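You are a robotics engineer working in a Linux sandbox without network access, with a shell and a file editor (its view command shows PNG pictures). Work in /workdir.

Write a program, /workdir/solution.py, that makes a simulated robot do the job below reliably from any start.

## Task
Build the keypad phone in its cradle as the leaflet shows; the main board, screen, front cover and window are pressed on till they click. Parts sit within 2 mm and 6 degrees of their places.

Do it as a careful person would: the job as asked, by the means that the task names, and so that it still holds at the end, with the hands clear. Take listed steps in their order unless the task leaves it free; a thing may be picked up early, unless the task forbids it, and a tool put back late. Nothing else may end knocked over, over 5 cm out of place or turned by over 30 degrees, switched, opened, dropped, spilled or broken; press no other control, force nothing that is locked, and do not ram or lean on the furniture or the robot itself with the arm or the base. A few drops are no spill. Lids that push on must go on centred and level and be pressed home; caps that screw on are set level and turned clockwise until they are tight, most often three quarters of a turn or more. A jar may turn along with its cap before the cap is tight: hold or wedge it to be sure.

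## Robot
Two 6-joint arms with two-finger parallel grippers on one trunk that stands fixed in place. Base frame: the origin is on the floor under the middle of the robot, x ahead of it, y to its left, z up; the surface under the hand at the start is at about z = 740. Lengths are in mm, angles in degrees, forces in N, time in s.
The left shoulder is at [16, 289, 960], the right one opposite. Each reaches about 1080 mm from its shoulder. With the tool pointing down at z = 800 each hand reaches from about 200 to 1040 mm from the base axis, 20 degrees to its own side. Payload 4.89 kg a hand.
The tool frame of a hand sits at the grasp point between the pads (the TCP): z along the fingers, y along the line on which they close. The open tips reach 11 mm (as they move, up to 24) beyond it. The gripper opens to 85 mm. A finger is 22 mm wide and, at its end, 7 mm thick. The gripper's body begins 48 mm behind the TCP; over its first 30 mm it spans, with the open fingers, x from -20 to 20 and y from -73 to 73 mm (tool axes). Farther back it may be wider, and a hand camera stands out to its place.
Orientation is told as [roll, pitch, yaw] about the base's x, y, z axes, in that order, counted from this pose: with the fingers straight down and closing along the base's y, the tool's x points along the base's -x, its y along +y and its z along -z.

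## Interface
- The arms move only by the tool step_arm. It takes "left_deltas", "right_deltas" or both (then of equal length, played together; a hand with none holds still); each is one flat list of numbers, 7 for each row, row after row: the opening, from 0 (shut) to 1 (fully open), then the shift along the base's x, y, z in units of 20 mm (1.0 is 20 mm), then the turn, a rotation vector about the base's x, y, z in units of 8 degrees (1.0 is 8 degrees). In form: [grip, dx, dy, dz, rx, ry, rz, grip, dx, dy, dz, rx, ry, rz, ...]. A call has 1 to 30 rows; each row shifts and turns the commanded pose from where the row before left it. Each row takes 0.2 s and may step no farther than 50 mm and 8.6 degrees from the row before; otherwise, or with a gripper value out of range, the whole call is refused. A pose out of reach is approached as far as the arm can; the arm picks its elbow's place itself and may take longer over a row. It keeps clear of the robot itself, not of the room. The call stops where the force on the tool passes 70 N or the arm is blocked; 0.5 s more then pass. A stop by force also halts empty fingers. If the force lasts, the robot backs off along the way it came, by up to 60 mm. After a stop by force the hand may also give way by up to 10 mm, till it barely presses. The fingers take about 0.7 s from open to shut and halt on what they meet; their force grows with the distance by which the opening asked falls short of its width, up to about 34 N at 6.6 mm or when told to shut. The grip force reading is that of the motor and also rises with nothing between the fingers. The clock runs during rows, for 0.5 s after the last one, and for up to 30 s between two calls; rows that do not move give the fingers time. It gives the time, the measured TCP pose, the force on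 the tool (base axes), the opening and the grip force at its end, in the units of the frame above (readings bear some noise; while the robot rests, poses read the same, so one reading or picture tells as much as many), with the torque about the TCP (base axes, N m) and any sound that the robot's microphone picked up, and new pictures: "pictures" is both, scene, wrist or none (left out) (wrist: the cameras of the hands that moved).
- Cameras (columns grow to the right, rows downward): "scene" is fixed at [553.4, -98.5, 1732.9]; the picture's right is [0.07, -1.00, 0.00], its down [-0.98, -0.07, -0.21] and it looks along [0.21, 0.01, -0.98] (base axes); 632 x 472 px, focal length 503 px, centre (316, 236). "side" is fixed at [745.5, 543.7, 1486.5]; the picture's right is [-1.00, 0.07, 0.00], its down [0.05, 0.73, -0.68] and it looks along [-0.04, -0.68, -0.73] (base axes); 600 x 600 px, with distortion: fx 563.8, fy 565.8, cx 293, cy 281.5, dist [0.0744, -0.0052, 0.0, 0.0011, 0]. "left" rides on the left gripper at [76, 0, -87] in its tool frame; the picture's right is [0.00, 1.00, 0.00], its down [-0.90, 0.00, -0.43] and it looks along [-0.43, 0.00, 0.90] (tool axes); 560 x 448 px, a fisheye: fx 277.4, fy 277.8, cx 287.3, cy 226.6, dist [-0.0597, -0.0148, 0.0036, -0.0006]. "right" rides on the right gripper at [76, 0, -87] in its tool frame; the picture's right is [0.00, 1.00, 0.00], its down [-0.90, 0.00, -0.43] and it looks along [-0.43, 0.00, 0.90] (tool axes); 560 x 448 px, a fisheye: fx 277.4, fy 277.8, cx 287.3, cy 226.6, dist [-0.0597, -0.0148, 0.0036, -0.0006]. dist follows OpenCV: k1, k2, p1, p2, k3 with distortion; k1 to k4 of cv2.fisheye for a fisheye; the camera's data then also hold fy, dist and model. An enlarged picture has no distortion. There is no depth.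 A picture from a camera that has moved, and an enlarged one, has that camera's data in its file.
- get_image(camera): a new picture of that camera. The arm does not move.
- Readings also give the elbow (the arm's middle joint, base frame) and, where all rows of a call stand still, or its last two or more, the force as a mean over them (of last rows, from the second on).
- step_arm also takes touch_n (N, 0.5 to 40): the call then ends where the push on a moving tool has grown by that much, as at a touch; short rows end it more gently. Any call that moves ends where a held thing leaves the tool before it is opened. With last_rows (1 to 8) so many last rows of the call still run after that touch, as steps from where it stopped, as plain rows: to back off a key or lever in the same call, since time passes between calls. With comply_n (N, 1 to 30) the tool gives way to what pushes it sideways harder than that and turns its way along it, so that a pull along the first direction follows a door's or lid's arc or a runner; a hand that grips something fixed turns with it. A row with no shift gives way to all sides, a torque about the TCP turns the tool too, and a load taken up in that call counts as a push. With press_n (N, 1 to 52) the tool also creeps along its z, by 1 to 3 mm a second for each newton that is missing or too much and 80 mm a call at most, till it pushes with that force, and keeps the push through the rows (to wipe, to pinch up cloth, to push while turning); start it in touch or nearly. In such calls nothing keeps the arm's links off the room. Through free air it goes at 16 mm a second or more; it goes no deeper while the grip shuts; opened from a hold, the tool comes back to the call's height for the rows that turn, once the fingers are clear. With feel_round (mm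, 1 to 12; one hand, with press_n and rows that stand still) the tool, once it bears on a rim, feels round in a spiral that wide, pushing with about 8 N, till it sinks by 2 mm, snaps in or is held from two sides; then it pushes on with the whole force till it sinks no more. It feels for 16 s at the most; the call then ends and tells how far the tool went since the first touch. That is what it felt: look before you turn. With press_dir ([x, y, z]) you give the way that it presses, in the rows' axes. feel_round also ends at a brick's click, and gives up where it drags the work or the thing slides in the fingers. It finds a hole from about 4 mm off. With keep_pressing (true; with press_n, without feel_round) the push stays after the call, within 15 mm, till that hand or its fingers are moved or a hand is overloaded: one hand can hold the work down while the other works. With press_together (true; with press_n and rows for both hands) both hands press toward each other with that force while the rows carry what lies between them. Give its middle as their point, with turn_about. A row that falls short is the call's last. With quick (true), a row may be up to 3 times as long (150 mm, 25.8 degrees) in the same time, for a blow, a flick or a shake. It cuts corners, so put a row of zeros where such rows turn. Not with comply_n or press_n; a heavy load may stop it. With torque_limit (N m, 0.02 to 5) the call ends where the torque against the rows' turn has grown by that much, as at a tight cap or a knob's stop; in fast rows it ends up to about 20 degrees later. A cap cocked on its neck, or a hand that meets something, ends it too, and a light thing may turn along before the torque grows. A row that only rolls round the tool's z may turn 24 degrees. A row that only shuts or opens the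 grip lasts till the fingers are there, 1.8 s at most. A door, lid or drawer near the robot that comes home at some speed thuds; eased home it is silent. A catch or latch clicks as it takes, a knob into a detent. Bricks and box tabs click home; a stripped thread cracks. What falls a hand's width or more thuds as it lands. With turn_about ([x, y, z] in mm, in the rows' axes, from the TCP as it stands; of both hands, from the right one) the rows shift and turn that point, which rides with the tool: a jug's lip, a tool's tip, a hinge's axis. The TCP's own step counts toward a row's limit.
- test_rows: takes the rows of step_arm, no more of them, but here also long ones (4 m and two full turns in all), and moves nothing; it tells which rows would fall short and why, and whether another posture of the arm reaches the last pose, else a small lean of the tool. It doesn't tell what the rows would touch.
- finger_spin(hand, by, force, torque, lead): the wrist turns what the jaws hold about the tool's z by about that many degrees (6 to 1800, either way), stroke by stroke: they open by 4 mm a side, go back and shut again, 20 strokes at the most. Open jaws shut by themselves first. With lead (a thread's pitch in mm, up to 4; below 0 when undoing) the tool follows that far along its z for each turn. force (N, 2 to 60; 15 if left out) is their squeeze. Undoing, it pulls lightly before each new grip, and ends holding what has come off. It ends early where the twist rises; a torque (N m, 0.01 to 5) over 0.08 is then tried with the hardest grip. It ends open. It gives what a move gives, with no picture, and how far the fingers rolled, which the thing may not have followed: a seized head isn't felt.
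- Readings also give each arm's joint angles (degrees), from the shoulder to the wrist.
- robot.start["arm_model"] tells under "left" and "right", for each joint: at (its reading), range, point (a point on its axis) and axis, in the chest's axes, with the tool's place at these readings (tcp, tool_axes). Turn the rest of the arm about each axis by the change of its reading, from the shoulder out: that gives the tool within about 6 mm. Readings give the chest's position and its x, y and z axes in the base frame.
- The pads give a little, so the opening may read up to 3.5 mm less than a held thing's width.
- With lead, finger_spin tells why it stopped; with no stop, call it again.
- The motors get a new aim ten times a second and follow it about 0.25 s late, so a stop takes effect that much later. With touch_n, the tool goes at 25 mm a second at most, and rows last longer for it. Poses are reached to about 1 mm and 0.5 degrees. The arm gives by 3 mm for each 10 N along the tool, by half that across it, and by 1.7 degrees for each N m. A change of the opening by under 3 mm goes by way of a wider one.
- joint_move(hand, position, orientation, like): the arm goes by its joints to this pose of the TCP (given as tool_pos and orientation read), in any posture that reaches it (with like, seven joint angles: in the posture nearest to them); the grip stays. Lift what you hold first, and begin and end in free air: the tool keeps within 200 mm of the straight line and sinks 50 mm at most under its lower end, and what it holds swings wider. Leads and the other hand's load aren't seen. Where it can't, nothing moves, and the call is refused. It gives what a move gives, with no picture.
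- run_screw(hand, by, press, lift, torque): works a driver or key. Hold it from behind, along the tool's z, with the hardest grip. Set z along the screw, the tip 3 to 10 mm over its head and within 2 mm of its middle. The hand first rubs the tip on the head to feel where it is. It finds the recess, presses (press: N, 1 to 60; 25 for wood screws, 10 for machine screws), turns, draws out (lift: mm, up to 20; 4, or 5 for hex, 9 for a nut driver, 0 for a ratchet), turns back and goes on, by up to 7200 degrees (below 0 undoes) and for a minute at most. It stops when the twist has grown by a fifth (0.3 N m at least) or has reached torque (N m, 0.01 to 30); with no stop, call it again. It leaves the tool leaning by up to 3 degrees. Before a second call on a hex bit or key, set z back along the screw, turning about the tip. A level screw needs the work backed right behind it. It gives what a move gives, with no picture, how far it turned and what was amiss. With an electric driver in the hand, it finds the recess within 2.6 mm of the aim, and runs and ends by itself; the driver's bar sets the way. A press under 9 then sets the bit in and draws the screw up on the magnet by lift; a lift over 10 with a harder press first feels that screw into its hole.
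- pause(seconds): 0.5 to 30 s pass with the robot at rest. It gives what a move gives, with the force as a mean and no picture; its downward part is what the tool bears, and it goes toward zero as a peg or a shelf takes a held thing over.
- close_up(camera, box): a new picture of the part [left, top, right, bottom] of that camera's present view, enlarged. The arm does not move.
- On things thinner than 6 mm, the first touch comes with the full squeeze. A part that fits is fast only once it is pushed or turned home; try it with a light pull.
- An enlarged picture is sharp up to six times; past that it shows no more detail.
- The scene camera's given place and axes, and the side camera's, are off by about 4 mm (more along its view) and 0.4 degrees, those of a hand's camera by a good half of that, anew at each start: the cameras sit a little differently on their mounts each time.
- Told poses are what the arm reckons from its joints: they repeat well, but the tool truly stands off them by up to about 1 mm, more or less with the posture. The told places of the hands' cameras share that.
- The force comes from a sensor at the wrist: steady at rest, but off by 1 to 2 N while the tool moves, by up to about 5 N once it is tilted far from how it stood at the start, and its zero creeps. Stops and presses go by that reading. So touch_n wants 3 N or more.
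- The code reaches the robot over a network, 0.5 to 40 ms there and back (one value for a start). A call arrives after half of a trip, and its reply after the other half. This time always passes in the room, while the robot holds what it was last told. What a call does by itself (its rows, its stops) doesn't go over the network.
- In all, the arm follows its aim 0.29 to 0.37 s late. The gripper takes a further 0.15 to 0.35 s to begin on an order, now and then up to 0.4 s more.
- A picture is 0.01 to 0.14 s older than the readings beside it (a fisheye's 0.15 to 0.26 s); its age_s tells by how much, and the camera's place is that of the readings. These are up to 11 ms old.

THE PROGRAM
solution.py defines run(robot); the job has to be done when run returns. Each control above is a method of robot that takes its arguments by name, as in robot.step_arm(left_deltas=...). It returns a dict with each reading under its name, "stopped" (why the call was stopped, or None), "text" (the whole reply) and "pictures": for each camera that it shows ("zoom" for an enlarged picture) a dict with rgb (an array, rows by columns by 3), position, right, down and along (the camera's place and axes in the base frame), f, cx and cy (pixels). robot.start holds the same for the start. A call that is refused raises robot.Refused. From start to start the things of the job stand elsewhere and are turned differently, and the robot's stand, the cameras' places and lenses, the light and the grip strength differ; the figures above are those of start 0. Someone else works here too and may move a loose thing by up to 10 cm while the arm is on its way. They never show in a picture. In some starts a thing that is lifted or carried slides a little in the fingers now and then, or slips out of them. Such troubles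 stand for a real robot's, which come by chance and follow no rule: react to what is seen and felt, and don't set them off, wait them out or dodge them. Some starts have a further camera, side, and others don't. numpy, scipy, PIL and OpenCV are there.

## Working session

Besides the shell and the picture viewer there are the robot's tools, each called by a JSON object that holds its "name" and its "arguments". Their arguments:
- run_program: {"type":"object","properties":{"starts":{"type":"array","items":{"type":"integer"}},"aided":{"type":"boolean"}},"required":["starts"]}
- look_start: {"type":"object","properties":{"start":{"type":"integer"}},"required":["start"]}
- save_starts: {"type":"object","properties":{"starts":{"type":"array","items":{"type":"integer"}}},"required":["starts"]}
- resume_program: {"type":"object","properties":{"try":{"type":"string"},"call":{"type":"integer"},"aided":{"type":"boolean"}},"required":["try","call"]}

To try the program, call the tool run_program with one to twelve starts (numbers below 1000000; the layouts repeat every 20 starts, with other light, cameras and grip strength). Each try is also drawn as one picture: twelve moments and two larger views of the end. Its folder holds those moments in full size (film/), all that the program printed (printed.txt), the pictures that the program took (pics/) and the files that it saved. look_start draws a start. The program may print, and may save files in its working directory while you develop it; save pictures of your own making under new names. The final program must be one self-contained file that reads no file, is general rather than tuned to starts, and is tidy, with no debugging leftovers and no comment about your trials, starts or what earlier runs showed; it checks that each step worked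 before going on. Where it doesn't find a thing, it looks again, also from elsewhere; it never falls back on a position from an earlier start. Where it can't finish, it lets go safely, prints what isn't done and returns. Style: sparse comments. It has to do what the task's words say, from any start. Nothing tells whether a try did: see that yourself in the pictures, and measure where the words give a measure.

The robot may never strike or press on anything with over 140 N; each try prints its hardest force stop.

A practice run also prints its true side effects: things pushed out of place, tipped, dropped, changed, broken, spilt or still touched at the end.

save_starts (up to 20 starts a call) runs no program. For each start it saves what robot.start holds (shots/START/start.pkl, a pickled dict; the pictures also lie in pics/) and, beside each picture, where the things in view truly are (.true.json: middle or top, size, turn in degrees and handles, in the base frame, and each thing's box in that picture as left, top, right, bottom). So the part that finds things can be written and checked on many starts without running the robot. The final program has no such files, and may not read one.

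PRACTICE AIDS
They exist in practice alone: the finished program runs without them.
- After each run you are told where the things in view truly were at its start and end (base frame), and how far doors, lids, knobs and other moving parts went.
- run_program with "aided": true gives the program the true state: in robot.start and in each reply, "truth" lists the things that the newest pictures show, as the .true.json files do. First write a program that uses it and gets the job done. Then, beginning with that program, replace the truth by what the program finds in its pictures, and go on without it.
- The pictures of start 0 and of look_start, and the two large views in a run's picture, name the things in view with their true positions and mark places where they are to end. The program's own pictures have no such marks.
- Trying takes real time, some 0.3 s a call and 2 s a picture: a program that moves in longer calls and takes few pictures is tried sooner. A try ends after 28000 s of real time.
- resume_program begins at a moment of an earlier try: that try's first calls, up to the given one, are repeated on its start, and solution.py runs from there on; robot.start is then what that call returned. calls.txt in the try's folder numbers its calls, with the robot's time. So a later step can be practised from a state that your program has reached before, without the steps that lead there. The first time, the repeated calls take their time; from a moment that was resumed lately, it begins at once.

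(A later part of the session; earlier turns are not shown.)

View /workdir/v/b.png

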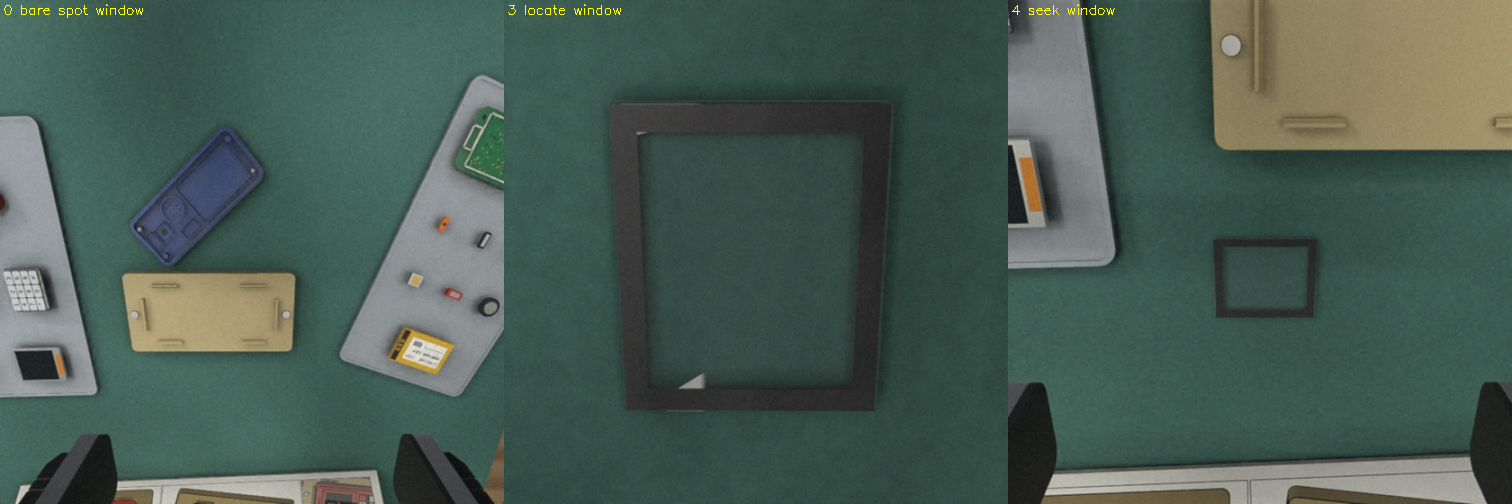

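```bash
cd /workdir; wc parts/*.py; cat parts/a_geom.py parts/b_parts.py
```

```text
   95   499  3232 parts/a_geom.py
  140  1214  7806 parts/b_parts.py
  234  1643 12143 parts/c_vision.py
  203  1038  8915 parts/d_arm.py
  473  2612 23100 parts/e_job.py
 1145  7006 55196 total
"""Builds the keypad phone in its cradle, guided by the hand cameras and by touch."""
from contextlib import suppress
from dataclasses import dataclass
from operator import itemgetter
from typing import NamedTuple

import cv2
import numpy as np
from scipy.spatial.transform import Rotation
import pickle, time  #DEV

TABLE = 740.0
CAMERA = np.array([-76.0, 0.0, 87.0])  # in the hand frame: z up, y along the closing line

first = itemgetter(0)


# ---------------------------------------------------------------- geometry

def frame(x=0.0, y=0.0, z=0.0, yaw=0.0, pitch=0.0, roll=0.0):
    pose = np.eye(4)
    pose[:3, :3] = Rotation.from_euler('xyz', [roll, pitch, yaw], degrees=True).as_matrix()
    pose[:3, 3] = x, y, z
    return pose


def apply(pose, points):
    return np.asarray(points, float) @ pose[:3, :3].T + pose[:3, 3]


def between(a, b):
    return np.linalg.inv(a) @ b


def yaw_of(pose):
    return np.degrees(np.arctan2(pose[1, 0], pose[0, 0]))


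def tilt_of(pose):
    return np.degrees(np.arccos(min(1.0, pose[2, 2])))


def level(pose):
    return frame(*pose[:3, 3], yaw_of(pose))


def raised(pose, height):
    return frame(z=height) @ pose


def wrap(angle, period=360.0):
    return (angle + period / 2) % period - period / 2


def tip_length(width):
    """How far the fingertips reach below the TCP at this opening."""
    return np.sqrt(57.2 ** 2 - (width / 2 - 5.5) ** 2) - 32.95


# An edge point is x, y, z, its outward normal, facing and contrast. Facing 1 counts only where
# the normal points to the camera, -1 where it points away. Contrast 1 is brighter inside.

def rect(x, y, z, length, width, radius=0.0, facing=0, contrast=0, sides='xXyY', step=None):
    step = step or np.clip(np.sqrt(length * width) / 9, 1.0, 4.0)
    points = []
    for side in sides:
        nx, ny = {'x': (-1, 0), 'X': (1, 0), 'y': (0, -1), 'Y': (0, 1)}[side]
        half = (width if nx else length) / 2 - max(radius, 0.4)
        count = max(1, round(2 * half / step))
        for t in ((np.arange(count) + 0.5) / count * 2 - 1) * half:
            points.append([nx * length / 2 + abs(ny) * t, ny * width / 2 + abs(nx) * t, nx, ny])
    count = int(radius * 1.6 / step) if len(sides) == 4 else 0
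    for angle in (np.arange(4 * count) + 0.5) * np.pi / 2 / max(count, 1):
        c, s = np.cos(angle), np.sin(angle)
        points.append([np.sign(c) * (length / 2 - radius) + radius * c,
                       np.sign(s) * (width / 2 - radius) + radius * s, c, s])
    return np.array([[x + u, y + v, z, nx, ny, facing, contrast] for u, v, nx, ny in points])


def disc(x, y, z, radius, count, facing=0, contrast=0):
    angles = np.arange(count) * 2 * np.pi / count
    return np.array([[x + radius * c, y + radius * s, z, c, s, facing, contrast]
                     for c, s in zip(np.cos(angles), np.sin(angles))])


def slab(x, y, z, length, width):
    """Points all over a level rectangle."""
    xs, ys = (np.linspace(-side / 2, side / 2, int(side / 2) + 2) for side in (length, width))
    return np.array([(x + u, y + v, z) for u in xs for v in ys])


def block(length, width, height, radius):
    return [rect(0, 0, height, length, width, radius), rect(0, 0, 0, length, width, radius, facing=1)]


# ---------------------------------------------------------------- the parts

@dataclass(eq=False)
class Part:
    """Measures are in the part's frame: x to the phone's top end, z up from its underside."""
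    name: str
    size: tuple
    outline: list         # edges that show from afar
    detail: list          # edges that show from close by
    colours: list         # x, y, z and colour of patches that tell it from other things
    host: object = None   # the part that it sits on, at seat
    seat: tuple = (0, 0, 0)
    grip: tuple = (0, 0)  # width between the fingers, height of their tips
    turn: float = 0       # 0: the fingers close along y, 90: along x
    shift: float = 0      # along x, from its middle to that of the fingers
    hover: float = 8      # height over the seat at which it is lined up
    drop: float = 0.5     # height at which it is let go, before the fingers meet a rim
    period: float = 360   # it looks the same after this turn
    feel: tuple = None    # a flat spot at which to feel its height
    press: tuple = None   # x, y, z and opening of the fingers that press it home
    clicks: bool = False
    relief: list = None   # points on its top, where that is not flat

    def __post_init__(self):
        self.edges = np.concatenate(self.outline + self.detail)
        self.outline = np.concatenate(self.outline)
        self.radius = np.hypot(*self.size[:2]) / 2
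        self.small = self.radius < 15
        self.turning = 0.02 if self.period < 5 else 3.0  # how far a fit may turn it
        self.feel = self.feel or (0, 0, self.size[2])
        self.press = self.press or (self.feel[0] + self.shift, *self.feel[1:], 0)
        self.relief = np.concatenate(self.relief or [slab(0, 0, self.size[2], *self.size[:2])])

    def apart(self, a, b):
        """How far its corners lie apart, seen from above, in two poses."""
        off = between(a, b)
        return np.hypot(*off[:2, 3]) + self.radius * np.radians(abs(wrap(yaw_of(off), self.period)))

    def box(self, pose, margin=0.6):
        x, y, z = self.size
        return pose, (-x / 2 - margin, -y / 2 - margin, 0), (x / 2 + margin, y / 2 + margin, z)

    def surround(self, pose, margin):
        return apply(pose, rect(0, 0, self.size[2] / 2, *np.add(self.size[:2], 2 * margin), step=4)[:, :3])

    def covers(self, pose, point, margin=0.0):
        return (np.abs(apply(np.linalg.inv(pose), point)[:2]) < np.array(self.size[:2]) / 2 + margin).all()


THIRDS = (-1, 0, 1)

CRADLE = Part(
    'cradle', (156, 76, 0), [rect(0, 0, 0, 156, 76, 5.2)],
    [disc(x, 0, 1.5, 3.4, 10) for x in (-71.1, 71.1)],
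    [(x, y, 0, 'tan') for x in (-66, 0, 66) for y in (-31, 31)], period=180)
SHELL = Part(
    'back shell', (118, 50, 5.7),
    [rect(0, 0, 4.2, 118.4, 50.25, 8.1), disc(38.7, 0, 1.5, 3, 14, contrast=-1), disc(19.1, -8, 3.9, 9.35, 20)],
    [rect(0, 0, 5.7, 111.6, 43.5, 4.8), rect(0, 0, 5.7, 114, 45.8, 6), disc(19.1, -8, 3.9, 10.5, 20),
     *[disc(19.1 + 4 * i, 4 * j - 8, 1.5, 0.65, 4, contrast=-1) for i in THIRDS for j in THIRDS],
     *[disc(52.1 * i, 15.1 * i, 6.8, 2.35, 10) for i in (-1, 1)]],
    [(-35, 0, 1.5, 'blue'), (-10, 0, 1.5, 'blue'), (38, 13, 1.5, 'blue'), (38, -13, 1.5, 'blue')],
    CRADLE, grip=(50, 1.3), feel=(-12, 0, 1.5),
    relief=[slab(0, 0, 3, 124, 56), slab(0, 0, 4, 118, 50), rect(0, 0, 5.7, 113, 45, 5.5, step=1.5)[:, :3],
            *[slab(51.8 * i, 15 * j, 11 if i != j else 7.1, 3, 3) for i in (-1, 1) for j in (-1, 1)]])
BATTERY = Part(
    'battery', (53, 34, 5),
    [*block(53, 34, 5, 1), rect(23.04, 0, 5, 6, 32.5, contrast=-1, sides='x', step=2)],
    [rect(23.04, 0, 5, 6, 32.5, contrast=-1, sides='XyY', step=1.5)],
    [(0, 14.5, 5, 'yellow'), (0, -14.5, 5, 'yellow'), (23, 11, 5, 'black'), (23, -11, 5, 'black'),
     (23, 0, 5, 'gold')],
    SHELL, (-21.7, 0, 1.5), (34, 1.8), drop=2.7)
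MOTOR = Part(
    'vibration motor', (14, 7, 4.76), [*block(14, 7, 4.76, 1.1), rect(0, 0, 4.76, 9.13, 4.16)], [],
    [(5.8, 0, 4.76, 'red'), (-5.8, 0, 4.76, 'red'), (0, 0, 4.76, 'grey')],
    SHELL, (19, 13, 1.5), (7, 1.5), drop=2.7, period=180)
SPEAKER = Part(
    'loudspeaker', (18.1, 18.1, 4.7),
    [disc(0, 0, 2.86, 9.05, 28), disc(0, 0, 0, 9.05, 28, facing=1), disc(0, 0, 4.7, 5.65, 24, contrast=1)], [],
    [(7.6, 0, 2.9, 'black'), (-7.6, 0, 2.9, 'black'), (0, 7.6, 2.9, 'black'), (0, -7.6, 2.9, 'black'),
     (0, 0, 4.7, 'grey')],
    SHELL, (19, -8, 1.5), (18.1, -0.2), drop=4.6, period=1)
TORCH = Part(
    'torch lamp', (6.1, 13, 4.7), [*block(6.1, 13, 4.7, 1), disc(0, 0, 4.7, 2.09, 12)], [],
    [(0, 0, 4.7, 'yellow'), (0, 4.5, 4.7, 'grey'), (0, -4.5, 4.7, 'grey')],
    SHELL, (51, 0, 1.5), (6.1, 1.5), turn=90, drop=2.9, period=180)
LENS = Part(
    'camera', (11, 11, 5), [*block(11, 11, 5, 0.66), rect(0, 0, 5, 7.15, 7.15)], [],
    [(x, y, 5, 'gold') for x in (-2, 2) for y in (-2, 2)],
    SHELL, (38.7, 0, 1.5), (11, 1.8), shift=-1.7, drop=3.3, period=90)
BOARD = Part(
    'main board', (112, 45, 2.9),
    [rect(0, 0, 1.2, 112, 45, 5.7),
     *[disc(x, 12.04 * j, 1.2, 2.52, 6, contrast=1) for x in (-43.14, -35.62, -28.1, -20.58, -7.53) for j in THIRDS]],
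    [disc(51.77 * i, -15 * i, 1.2, 1.57, 8) for i in (-1, 1)],
    [(52, 11, 1.2, 'green'), (-31.9, 6, 1.2, 'green'), (-31.9, -6, 1.2, 'green'), (-28.1, 0, 1.2, 'yellow')],
    SHELL, (0, 0, 7.3), (45, -3.2), drop=2, feel=(18, 0, 1.2), clicks=True)
SCREEN = Part(
    'screen', (46, 36, 3.2),
    [*block(46, 36, 3.2, 0.6), rect(2.49, 0, 3.2, 37.47, 32.36), rect(-20.31, 0, 3.2, 5.29, 22.3, step=2)], [],
    [(-20.3, 6, 3.2, 'orange'), (-20.3, -6, 3.2, 'orange')],
    BOARD, (24.2, 0, 1.2), (36, 0), drop=2, clicks=True)
MIC = Part(
    'microphone', (5.08, 12, 3), [*block(5.08, 12, 3, 1.6), disc(0, 0, 3, 1.54, 12, contrast=-1)], [],
    [(0, 3.8, 3, 'orange'), (0, -3.8, 3, 'orange')],
    BOARD, (-52.4, -4, 1.2), (12, -0.3), drop=2.3, period=180)
EARPIECE = Part(
    'earpiece', (5.67, 14.1, 2.75), [*block(5.67, 14.1, 2.75, 1.6), rect(0, 0, 2.75, 2.97, 10.2, contrast=1)], [],
    [(0, 6.1, 2.75, 'black'), (0, -6.1, 2.75, 'black'), (0, 0, 2.75, 'grey')],
    BOARD, (52.3, 0, 1.2), (14.1, -0.5), shift=7.3, drop=3.4, period=180)
CALL_KEYS = Part(
    'call keypad', (13, 40, 5.56),
    [*block(13, 40, 2.7, 1.6), disc(0, 0, 5.56, 3.03, 14, contrast=-1),
     *[rect(0, 12.6 * j, 5.56, 10.15, 10.93 if j else 13.14, 3, step=1.7) for j in THIRDS]], [],
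    [(0, 12.6, 5.56, 'green'), (0, -12.6, 5.56, 'red'), (0, 0, 5.56, 'black')],
    BOARD, (-7.3, 0, 1.2), (40, -0.4), shift=-3, drop=2.4)
NUMBER_KEYS = Part(
    'number keypad', (31.7, 39.9, 5.45),
    [*block(31.7, 39.9, 2.65, 1.6),
     *[rect(0.62 + 7.33 * (i - 1.5), 12 * j, 5.45, 6.96, 11.62, 1.5, contrast=1, step=3)
       for i in range(4) for j in THIRDS]], [],
    [(x, y, 5.45, 'grey') for x in (-10, 11) for y in (-15.5, 15.5)],
    BOARD, (-31.85, 0, 1.2), (39.9, -0.4), drop=2.4)
COVER = Part(
    'front cover', (118, 50, 9.2),
    [rect(0, 0, 9.2, 118, 50, 8.1), rect(-24.33, 0, 9.2, 44.6, 37, 1), rect(25.93, 0, 9.2, 37, 31.9, 1),
     rect(53.04, 0, 9.2, 1.7, 12.2, contrast=-1, step=1.5)],
    [rect(0, 0, 0, 118, 50, 8.1, facing=1)],
    [(-53, 10, 9.2, 'red'), (-53, -10, 9.2, 'red'), (53, 14, 9.2, 'red'), (53, -14, 9.2, 'red')],
    SHELL, (0, 0, 4.2), (50, 3.5), hover=13, feel=(-24, 21.7, 9.2), press=(0, 0, 9.9, 38), clicks=True)
WINDOW = Part(
    'window', (46, 40, 1.5),
    [rect(0, 0, 0, 46, 40, contrast=-1), rect(0, 0, 0, 38.5, 32.44, contrast=1)], [],
    [(21.1, 0, 1.5, 'black'), (-21.1, 0, 1.5, 'black'), (0, 18.1, 1.5, 'black'), (0, -18.1, 1.5, 'black')],
    COVER, (25.8, 0, 9.2), (40, -2.1), drop=3, period=180, clicks=True)

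ORDER = [SHELL, BATTERY, MOTOR, SPEAKER, TORCH, LENS, BOARD, SCREEN, MIC, EARPIECE, CALL_KEYS, NUMBER_KEYS,
         COVER, WINDOW]
```

```bash
cd /workdir; cat parts/c_vision.py
```

```text
# ---------------------------------------------------------------- vision

class View:
    """An enlarged picture of a hand camera, placed by the hand's pose and the camera's mount."""

    def __init__(self, picture, hand, width, mount):
        self.image = cv2.GaussianBlur(picture['rgb'].astype(np.float32), (0, 0), 0.8)
        self.focal = picture['f']
        self.centre = np.array([picture['cx'], picture['cy']])
        self.hand = hand
        u, _, v = np.linalg.svd([picture['right'], picture['down'], picture['along']])
        self.axes_in_hand = u @ v @ hand[:3, :3]
        self.set_mount(mount)
        slope = np.linalg.norm(self.image[::3, 1:] - self.image[::3, :-1], axis=2)
        self.noise = max(0.5, float(np.median(slope)))
        tip, gap = tip_length(width), width / 2
        self.boxes = [(hand, (-22, -75, 44), (22, 75, 90))]
        for side in (hand, hand @ frame(yaw=180)):
            self.boxes += [(side, (-12, gap - 0.5, -tip - 0.5), (12, gap + 11, 18)),
                           (side, (-20, gap + 2, 10), (20, 75, 44))]

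    def set_mount(self, mount):
        self.eye = apply(self.hand, CAMERA + mount[:3])
        self.axes = self.axes_in_hand @ (self.hand @ frame(0, 0, 0, *mount[3:]))[:3, :3].T

    def project(self, points):
        v = (points - self.eye) @ self.axes.T
        return self.centre + self.focal * v[..., :2] / np.maximum(v[..., 2:], 1.0)

    def pixel_size(self, point):
        return np.linalg.norm(point - self.eye) / self.focal

    def sample(self, pixels, image=None):
        pixels = pixels.astype(np.float32)
        return cv2.remap(self.image if image is None else image, pixels[..., 0], pixels[..., 1],
                         cv2.INTER_LINEAR, borderMode=cv2.BORDER_REPLICATE)

    def shows(self, points, boxes=(), margin=3):
        """Which points lie in the picture, with neither the fingers nor these boxes before them."""
        pixels = self.project(points)
        free = ((pixels > margin) & (pixels < np.array(self.image.shape[1::-1]) - margin)).all(1)
        for pose, low, high in (*self.boxes, *boxes):
            inverse = np.linalg.inv(pose)
            eye = apply(inverse, self.eye)
            ray = apply(inverse, points) - eye + 1e-9
            a, b = (low - eye) / ray, (high - eye) / ray
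            enter, leave = np.minimum(a, b).max(1), np.maximum(a, b).min(1)
            free &= (enter > leave) | (enter > 1) | (leave < 0)
        return free


def facing_edges(view, edges, pose):
    points = apply(pose, edges[:, :3])
    normals = edges[:, 3:5] @ pose[:3, :2].T
    sight = view.eye - points
    towards = (normals * sight).sum(1) / np.linalg.norm(sight, axis=1)
    keep = (edges[:, 5] == 0) | (edges[:, 5] * towards > np.where(edges[:, 5] > 0, 0.08, 0.0))
    return edges[keep], points[keep], normals[keep]


def match_edges(view, edges, pose, reach, boxes=()):
    """For each visible model point, the nearest strong edge across it within reach (mm)."""
    edges, points, normals = facing_edges(view, edges, pose)
    size = view.pixel_size(pose[:3, 3])
    span = max(2.0, reach / size)
    keep = view.shows(points, boxes, span + 4)
    if not keep.any():
        return np.zeros((0, 3)), np.zeros((0, 2)), np.zeros((0, 2)), np.zeros(0)
    edges, points, normals = edges[keep], points[keep], normals[keep]
    pixels = view.project(points)
    along = view.project(points + 0.1 * np.cross(pose[:3, 2], normals)) - pixels
    along /= np.linalg.norm(along, axis=1)[:, None]
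    across = np.c_[-along[:, 1], along[:, 0]]
    steps = np.arange(-np.ceil(span) - 1, np.ceil(span) + 1.1, 0.5)
    line = pixels[:, None] + steps[None, :, None] * across[:, None]
    profile = sum(view.sample(line + k * along[:, None]) for k in (-1.5, 0, 1.5)) / 3
    change = profile[:, 2:] - profile[:, :-2]
    slope = np.linalg.norm(change, axis=2)
    slope[edges[:, 6:7] * change.sum(2) > 0] = 0
    before, here, after, steps = slope[:, :-2], slope[:, 1:-1], slope[:, 2:], steps[2:-2]
    merit = np.sqrt(here) * np.exp(-1.4 * (steps / span) ** 2)
    merit *= (here > before) & (here >= after) & (here > 1.0 + 1.5 * view.noise)
    at = np.arange(len(points)), merit.argmax(1)
    bend = np.minimum(before[at] - 2 * here[at] + after[at], -1e-6)
    offset = steps[at[1]] + 0.25 * np.clip((before[at] - after[at]) / bend, -1, 1)
    found = merit[at] > 0
    misses = np.where(found, offset * size, np.inf)
    return edges[found, :3], (pixels + offset[:, None] * across)[found], across[found] * size, misses


def edge_errors(view, match, pose):
    model, pixels, across, _ = match
    return ((view.project(apply(pose, model)) - pixels) * across).sum(1)


def improve(errors, x, sigma, scale):
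    """Robust Gauss-Newton steps on errors(x), with a prior about zero of spread sigma."""
    for _ in range(3):
        r = errors(x)
        jacobian = np.stack([(errors(x + 1e-3 * e) - r) / 1e-3 for e in np.eye(len(x))], 1)
        weighted = jacobian.T / (1 + (r / scale) ** 2) / 0.25 ** 2
        x = x - np.linalg.solve(weighted @ jacobian + np.diag(sigma ** -2.0), weighted @ r + x / sigma ** 2)
    return x


def fit(view, edges, guess, sigma, reach=1.5, boxes=()):
    """The pose at which the edges lie on the picture's, and the share of them that do."""
    size = view.pixel_size(guess[:3, 3])
    x, sigma = np.zeros(6), np.array(sigma, float)
    least = max(0.3, 2 * size)
    for r in (*np.geomspace(max(reach, least), least, 4), least):
        match = match_edges(view, edges, guess @ frame(*x), r, boxes)
        x = improve(lambda x: edge_errors(view, match, guess @ frame(*x)), x, sigma, r / 4)
    pose = guess @ frame(*x)
    return pose, agreement(view, edges, pose, boxes)


def agreement(view, edges, pose, boxes=()):
    size = view.pixel_size(pose[:3, 3])
    misses = match_edges(view, edges, pose, max(0.4, 2 * size), boxes)[3]
    return np.sum(np.abs(misses) < max(0.2, size)) / max(len(misses), 15)


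def search(view, edges, middle, radius, yaws, cell, count=4):
    """Level poses within radius of middle (a pose's origin) at which the edges match best."""
    top = middle[2] + np.median(edges[:, 2])
    border = int(np.linalg.norm(edges[:, :2], axis=1).max() / cell + 8 / cell + 2)
    inner = 2 * int(radius / cell) + 1
    axis = (np.arange(inner + 2 * border) - inner // 2 - border) * cell
    grid = np.stack(np.broadcast_arrays(middle[0] + axis[None], middle[1] + axis[:, None], top), -1)
    blur = 0.4 * cell / view.pixel_size(middle)
    flat = view.sample(view.project(grid), cv2.GaussianBlur(view.image, (0, 0), max(blur, 0.3)))
    slopes = cv2.Sobel(flat, -1, 1, 0) / 8 + 1j * cv2.Sobel(flat, -1, 0, 1) / 8
    energy = (np.abs(slopes) ** 2).sum(2) + (3.0 + 2 * view.noise) ** 2
    unsigned = (slopes ** 2).sum(2) / energy
    signed = slopes.sum(2) / np.sqrt(3 * energy)
    signed *= np.abs(unsigned) / (np.abs(signed) + 0.1)
    turns = np.exp(-2j * np.pi * np.arange(24) / 24)
    maps = [[cv2.GaussianBlur(field.real.astype(np.float32), (0, 0), 0.7) for field in fields]
            for fields in ((unsigned * t ** 2 for t in turns), (-signed * t for t in turns))]
    best, best_yaw = np.full((inner, inner), -1, np.float32), np.zeros((inner, inner))
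    for yaw in yaws:
        seen, points, normals = facing_edges(view, edges, frame(*middle, yaw))
        points = view.eye + (points - view.eye) * (top - view.eye[2]) / (points[:, 2:] - view.eye[2])
        cells = np.clip(np.round((points - middle)[:, :2] / cell).astype(int) + border, 0, 2 * border)
        bins = np.round(np.arctan2(normals[:, 1], normals[:, 0]) * 12 / np.pi + 12 * (seen[:, 6] < 0))
        score = np.zeros_like(best)
        for (u, v), k, contrast in zip(cells, bins.astype(int) % 24, seen[:, 6]):
            score += maps[int(contrast != 0)][k][v:v + inner, u:u + inner]
        score /= len(cells)
        best_yaw[score > best] = yaw
        best = np.maximum(best, score)
    poses = []
    for _ in range(count):
        v, u = np.unravel_index(best.argmax(), best.shape)
        if best[v, u] > 0.15:
            poses.append(frame(*grid[v + border, u + border, :2], middle[2], best_yaw[v, u]))
        cv2.circle(best, (int(u), int(v)), 5, -1, -1)
    return poses


COLOURS = {  # ranges of hue, saturation and value
    'red': (-20, 15, 0.22, 1, 0.2, 2), 'orange': (14, 38, 0.22, 1, 0.3, 2), 'yellow': (34, 85, 0.12, 1, 0.35, 2),
    'gold': (25, 85, 0.12, 1, 0.1, 2), 'tan': (28, 65, 0.12, 0.7, 0.3, 2), 'green': (95, 195, 0.14, 1, 0.12, 2), 'blue': (200, 255, 0.12, 1, 0.1, 2),
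    'grey': (-60, 300, 0, 0.25, 0.45, 2), 'black': (-60, 300, 0, 0.6, 0, 0.52), 'dull': (-60, 300, 0, 0.22, 0, 2)}


def coloured(view, points, names):
    hsv = cv2.cvtColor(view.sample(view.project(points)[None]) / 255, cv2.COLOR_RGB2HSV)[0]
    hsv[:, 0] = wrap(hsv[:, 0] - 120) + 120
    ranges = np.array([COLOURS[name] for name in names])
    return ((hsv >= ranges[:, ::2]) & (hsv <= ranges[:, 1::2])).all(1)


def crispness(view, edges, pose, boxes=()):
    """How clearly the picture has edges along the model's, from 0 to 1."""
    edges, points, normals = facing_edges(view, edges, pose)
    step = max(0.15, view.pixel_size(pose[:3, 3]))
    seen = view.shows(points, boxes)
    across, along = (np.diff(view.sample(view.project(np.stack([points - step * d, points + step * d]))), axis=0)[0]
                     for d in (normals, np.cross(pose[:3, 2], normals)))
    across[edges[:, 6] * across.sum(1) > 0] = 0
    across, along = (across ** 2).sum(1), (along ** 2).sum(1)
    return ((across - along) / (across + along + (5 + 4 * view.noise) ** 2))[seen].sum() / max(seen.sum(), len(seen) / 3)


def likeness(view, part, pose):
    points = apply(pose, [patch[:3] for patch in part.colours])
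    right = coloured(view, points, [patch[3] for patch in part.colours])[view.shows(points)]
    shape = max(0.0, crispness(view, part.outline, pose)) * agreement(view, part.outline, pose)
    return np.sqrt(shape) * (right.mean() ** 1.5 if len(right) else 0.0)


def on_bench(view, part, pose):
    """The share of bare mat or kit board round a part; the leaflet's drawings have little."""
    ring = apply(pose, rect(0, 0, -4, part.size[0] + 16, part.size[1] + 16, step=6)[:, :3])
    return np.mean(coloured(view, ring, ['green']) | coloured(view, ring, ['dull']))


def spot(view, part, guess, radius, turn=180.0, height=None, taken=None, lean=False):
    """Likeness and pose of the best match within radius and turn of the guess.

    With taken, the places of other parts, it must lie apart from these on the bench. With lean, it may lie aslant.
    """
    cell = max(1.1 * view.pixel_size(guess[:3, 3]), min(part.radius / 35, radius / 8), radius / 150)
    turn = min(turn, part.period / 2)
    yaws = yaw_of(guess) + np.linspace(-turn, turn, 2 * int(np.radians(turn) * part.radius / cell / 1.2) + 1)
    sigma = (3, 3, height or part.radius / 40, part.turning, 0.01, 0.01)
    poses = search(view, part.outline, guess[:3, 3], radius, yaws, cell, 2 if taken is None else 6)
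    if turn > 90:
        poses += [pose @ frame(yaw=180) for pose in poses]
    best = 0.0, guess
    for pose in poses:
        if any(other.covers(place, pose[:3, 3]) for other, place in (taken or {}).items()):
            continue
        pose = fit(view, part.outline, pose, sigma, 2 * cell)[0]
        score = likeness(view, part, pose)
        if lean and not part.small and score < 0.8:
            aslant = fit(view, part.edges, pose, (3, 3, 5, 3, 8, 8), 3.0)[0]
            score, pose = max((score, pose), (likeness(view, part, aslant) - 0.1, aslant), key=first)
        if taken is not None:
            score *= min(1.0, on_bench(view, part, pose) + 0.35)
        if score > best[0]:
            best = score, pose
    return best


def pin_down(view, part, guess, radius, turn, height, lean=False):
    """A coarse search, then a fine one that tells neighbouring edges apart."""
    coarse = spot(view, part, guess, radius, turn, height, lean=lean)
    guess = frame(*coarse[1][:2, 3], guess[2, 3], yaw_of(coarse[1]))
    return max(coarse, spot(view, part, guess, 3.5, 3, height, lean=lean), key=first)
```

```bash
cd /workdir; cat parts/d_arm.py
```

```text
# ---------------------------------------------------------------- the arms

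class Trouble(Exception):
    """A step did not work; it may be tried again."""


CRUISE = 806.0  # TCP height at which the fingers clear all that lies on the bench
CARRY = 774.0   # height of the underside of a part that is carried


def numbers(pose):
    roll, pitch, yaw = Rotation.from_matrix(pose[:3, :3]).as_euler('xyz', degrees=True)
    return np.array([*pose[:3, 3], yaw, pitch, roll])


class Arm:
    """Aims and readings are x, y, z, yaw, pitch and roll of the TCP."""

    def __init__(self, robot, name):
        self.robot, self.name = robot, name
        self.shoulder = np.array(robot.start['arm_model'][name]['point'][0][:2]) + robot.start['chest position'][:2]
        self.lens = robot.start['pictures'][name]
        self.mount = np.zeros(6)
        self.cradle = None  # as this arm reckons it
        self.parked = False
        self.opening = 85.0
        self.held = None    # the pose of the part in the hand
        self.clicked = False
        self.read(robot.start)
        self.aim = self.measured.copy()

    def read(self, reply):
        self.reply = reply
        self.measured = np.r_[reply[self.name + '_tool_pos'], reply[self.name + '_orientation'][::-1]]
        self.pose = frame(*self.measured)
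        self.width = reply[self.name + '_grip_width']
        self.force = np.array(reply[self.name + '_force'])
        self.clicked |= any(sound in str(reply.get('heard')) for sound in ('snap', 'click'))

    @property
    def tip_height(self):
        return self.measured[2] - tip_length(self.width)

    @property
    def gripping(self):
        return self.opening > 0 and self.width > self.opening + 1.5 and self.reply[self.name + '_grasp_force'] > 2.5

    def spare_reach(self, point):
        span = 100 + np.sqrt(817.0 ** 2 - (max(point[2], CRUISE) - 718) ** 2)
        return np.hypot(span, 127) - np.linalg.norm(point[:2] - self.shoulder)

    def within_reach(self, pose, margin=15):
        pose = pose.copy()
        inward = self.shoulder - pose[:2, 3]
        pose[:2, 3] += inward / np.linalg.norm(inward) * max(0, margin - self.spare_reach(pose[:3, 3]))
        return pose

    def play(self, aims, **options):
        """Runs one row for each aim; returns why it stopped, if it did."""
        self.parked = False
        for start in range(0, len(aims), 30):
            rows = []
            for aim in aims[start:start + 30]:
                step = np.round(aim - self.aim, 1)
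                turn = frame(*self.aim + step)[:3, :3] @ frame(*self.aim)[:3, :3].T
                rows += [np.clip((self.opening + 0.4) / 85, 0, 1) if self.opening else 0, *step[:3] / 20,
                         *Rotation.from_matrix(turn).as_rotvec(degrees=True) / 8]
                self.aim = self.aim + step
            self.read(self.robot.step_arm(**{self.name + '_deltas': [float(v) for v in rows]}, **options))
            trace(self, len(rows) // 7, options)  #DEV
            if self.reply['stopped']:
                return self.reply['stopped']
        return None

    def wait(self, rows=2, **options):
        return self.play([self.aim] * rows, **options)

    def follow(self, aims):
        stop = self.play([*aims, aims[-1], aims[-1]])
        if not stop and np.abs(self.measured - self.aim).max() > 1.2:
            stop = self.wait(3)
        miss = self.measured - self.aim
        if stop or np.abs(miss).max() > 3.0:
            self.aim = self.measured.copy()
            raise Trouble((stop or f'the {self.name} arm fell short').split(';')[0])
        self.aim = self.aim + np.where(np.abs(miss) > 0.9, 0.7, 0.12) * miss

    def move(self, *poses, step=45.0):
        aims = [self.aim]
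        for goal in map(numbers, poses):
            leg = goal - aims[-1]
            count = int(max(np.linalg.norm(leg[:3]) / step, np.abs(leg[3:]).sum() / 8.2)) + 1
            aims += list(np.linspace(aims[-1], goal, count + 1)[1:])
        self.follow(aims[1:])

    def travel(self, pose, opening=None):
        """Goes up, across and down; the fingers open or shut on the way."""
        height, step = (CRUISE, 45.0) if self.held is None else (CARRY - self.held[2, 3], 28.0)
        self.opening = self.opening if opening is None else opening
        self.move(*(raised(p, max(0.0, height - p[2, 3])) for p in (frame(*self.aim), pose)), pose, step=step)

    def settle(self, pose, tolerance):
        """The arm stops anywhere in its dead band, so it comes at the pose anew until it is close."""
        goal, tolerance = numbers(pose), np.array(tolerance, float)
        for attempt in range(25):
            off = np.abs(self.measured - goal) > tolerance * 1.04 ** attempt
            if not off.any():
                break
            sign = (-1) ** attempt
            away = goal + off * (2.4 + attempt * 0.37 % 1.2) * np.array([sign, sign, 1, sign / 2, sign / 2, sign / 2])
            self.follow([away, *np.linspace(away, goal, 4)])

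    def lower(self, depth, force=3.0, step=1.0):
        """Goes down by depth at most; tells whether it met something."""
        aims = np.linspace(self.aim, self.aim - [0, 0, depth, 0, 0, 0], int(depth / step) + 2)[1:]
        stop = self.play([*aims, aims[-1]], touch_n=force)
        if stop:
            self.aim[2] = self.measured[2]
        return bool(stop)

    def rise(self, height):
        self.move(raised(frame(*self.aim), height), step=6.0)

    def back_off(self, height=8.0):
        """Rises from a push, under which the arm has given way from its aim by an unknown amount."""
        top = self.aim + [0, 0, height + 0.3 * max(self.force[2], 0), 0, 0, 0]
        self.play([*np.linspace(self.aim, top, 4)[1:], top, top])
        self.aim = self.measured.copy()

    def set_opening(self, opening):
        self.opening = opening
        self.wait(3)

    def park(self):
        if not self.parked:
            self.travel(frame(self.shoulder[0] + 370, self.shoulder[1] * 1.12, TABLE + 240), 85.0)
            self.parked = True

    def look(self, points):
        """An enlarged picture that takes in these points."""
        down = np.array([0.9025, 0, 0.4306])
        v = apply(np.linalg.inv(self.pose), points) - CAMERA - self.mount[:3]
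        v = v @ np.array([(0, 1, 0), down, np.cross((0, 1, 0), down)]).T
        off_axis = np.linalg.norm(v[:, :2], axis=1) + 1e-9
        angle = np.arctan2(off_axis, v[:, 2])
        bent = angle * np.polyval([*self.lens['dist'][::-1], 1], angle ** 2)
        pixels = self.lens['f'] * v[:, :2] * (bent / off_axis)[:, None] + (self.lens['cx'], self.lens['cy'])
        limits = np.array(self.lens['rgb'].shape[1::-1])
        half = np.clip(np.ptp(pixels, axis=0) / 2 + 3, 40, limits / 2)
        middle = np.clip((pixels.min(0) + pixels.max(0)) / 2, half, limits - half)
        box = [int(v) for v in (*(middle - half), *(middle + half))]
        picture = self.robot.close_up(camera=self.name, box=box)['pictures']['zoom']
        keep(picture, self, box)  #DEV
        return View(picture, self.pose, self.width, self.mount)


def around(point, radius):
    return point + radius * disc(0, 0, 0, 1, 12)[:, :3]


#DEV{
SHOTS = []
TAG = ['']
CALLS = [0]


def log(*a):
    with open('log.txt', 'a') as f:
        print(*a, file=f)


def keep(picture, arm, box):
    CALLS[0] += 1
    m = {k: v for k, v in picture.items() if k != 'rgb'}
    m.update(png=cv2.imencode('.png', picture['rgb'])[1], hand=arm.pose, w=arm.width, mount=arm.mount.copy(), arm=arm.name, tag=TAG[0], box=box)
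    SHOTS.append(m)
    log(f'    [picture {len(SHOTS) - 1} {TAG[0]} box {box} f {picture["f"]}]')


def trace(arm, rows, options):
    CALLS[0] += 1
    r = arm.reply
    extra = {k: v for k, v in r.items() if k not in ('text', 'pictures', 'stopped', 't') and not k.startswith(('left', 'right', 'chest', 'truth', 'stopped'))}
    log(f'      #{CALLS[0]} {arm.name[0]} t={r["t"]:.1f} n={rows} at', np.round(arm.measured, 1), 'err', np.round(arm.measured - arm.aim, 1), 'F', arm.force, f'o={arm.opening:.1f} w={arm.width} g={r[arm.name + "_grasp_force"]}', options or '', (r['stopped'] or '')[:110], extra or '')
    if r.get('heard'): log('  HEARD', r['heard'], CALLS[0])


STATES = {}


def state(job, part):
    STATES[part.name] = dict(call=CALLS[0], places={k.name: v.copy() for k, v in job.places.items()}, seats={k.name: v.copy() for k, v in job.seats.items()}, kit=job.kit, homes={k.name: v for k, v in job.homes.items()},
        arm=job.arms.index(job.arm), arms=[{k: (v.copy() if isinstance(v, np.ndarray) else v) for k, v in vars(a).items() if k not in ('robot', 'reply', 'lens')} for a in job.arms],
        lens=[{k: a.lens[k] for k in ('f', 'cx', 'cy', 'dist')} for a in job.arms])


def dump():
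    pickle.dump(STATES, open('states.pkl', 'wb'))
    pickle.dump(SHOTS, open('shots.pkl', 'wb'))


np.set_printoptions(suppress=True, linewidth=250, precision=2)
#DEV}
```

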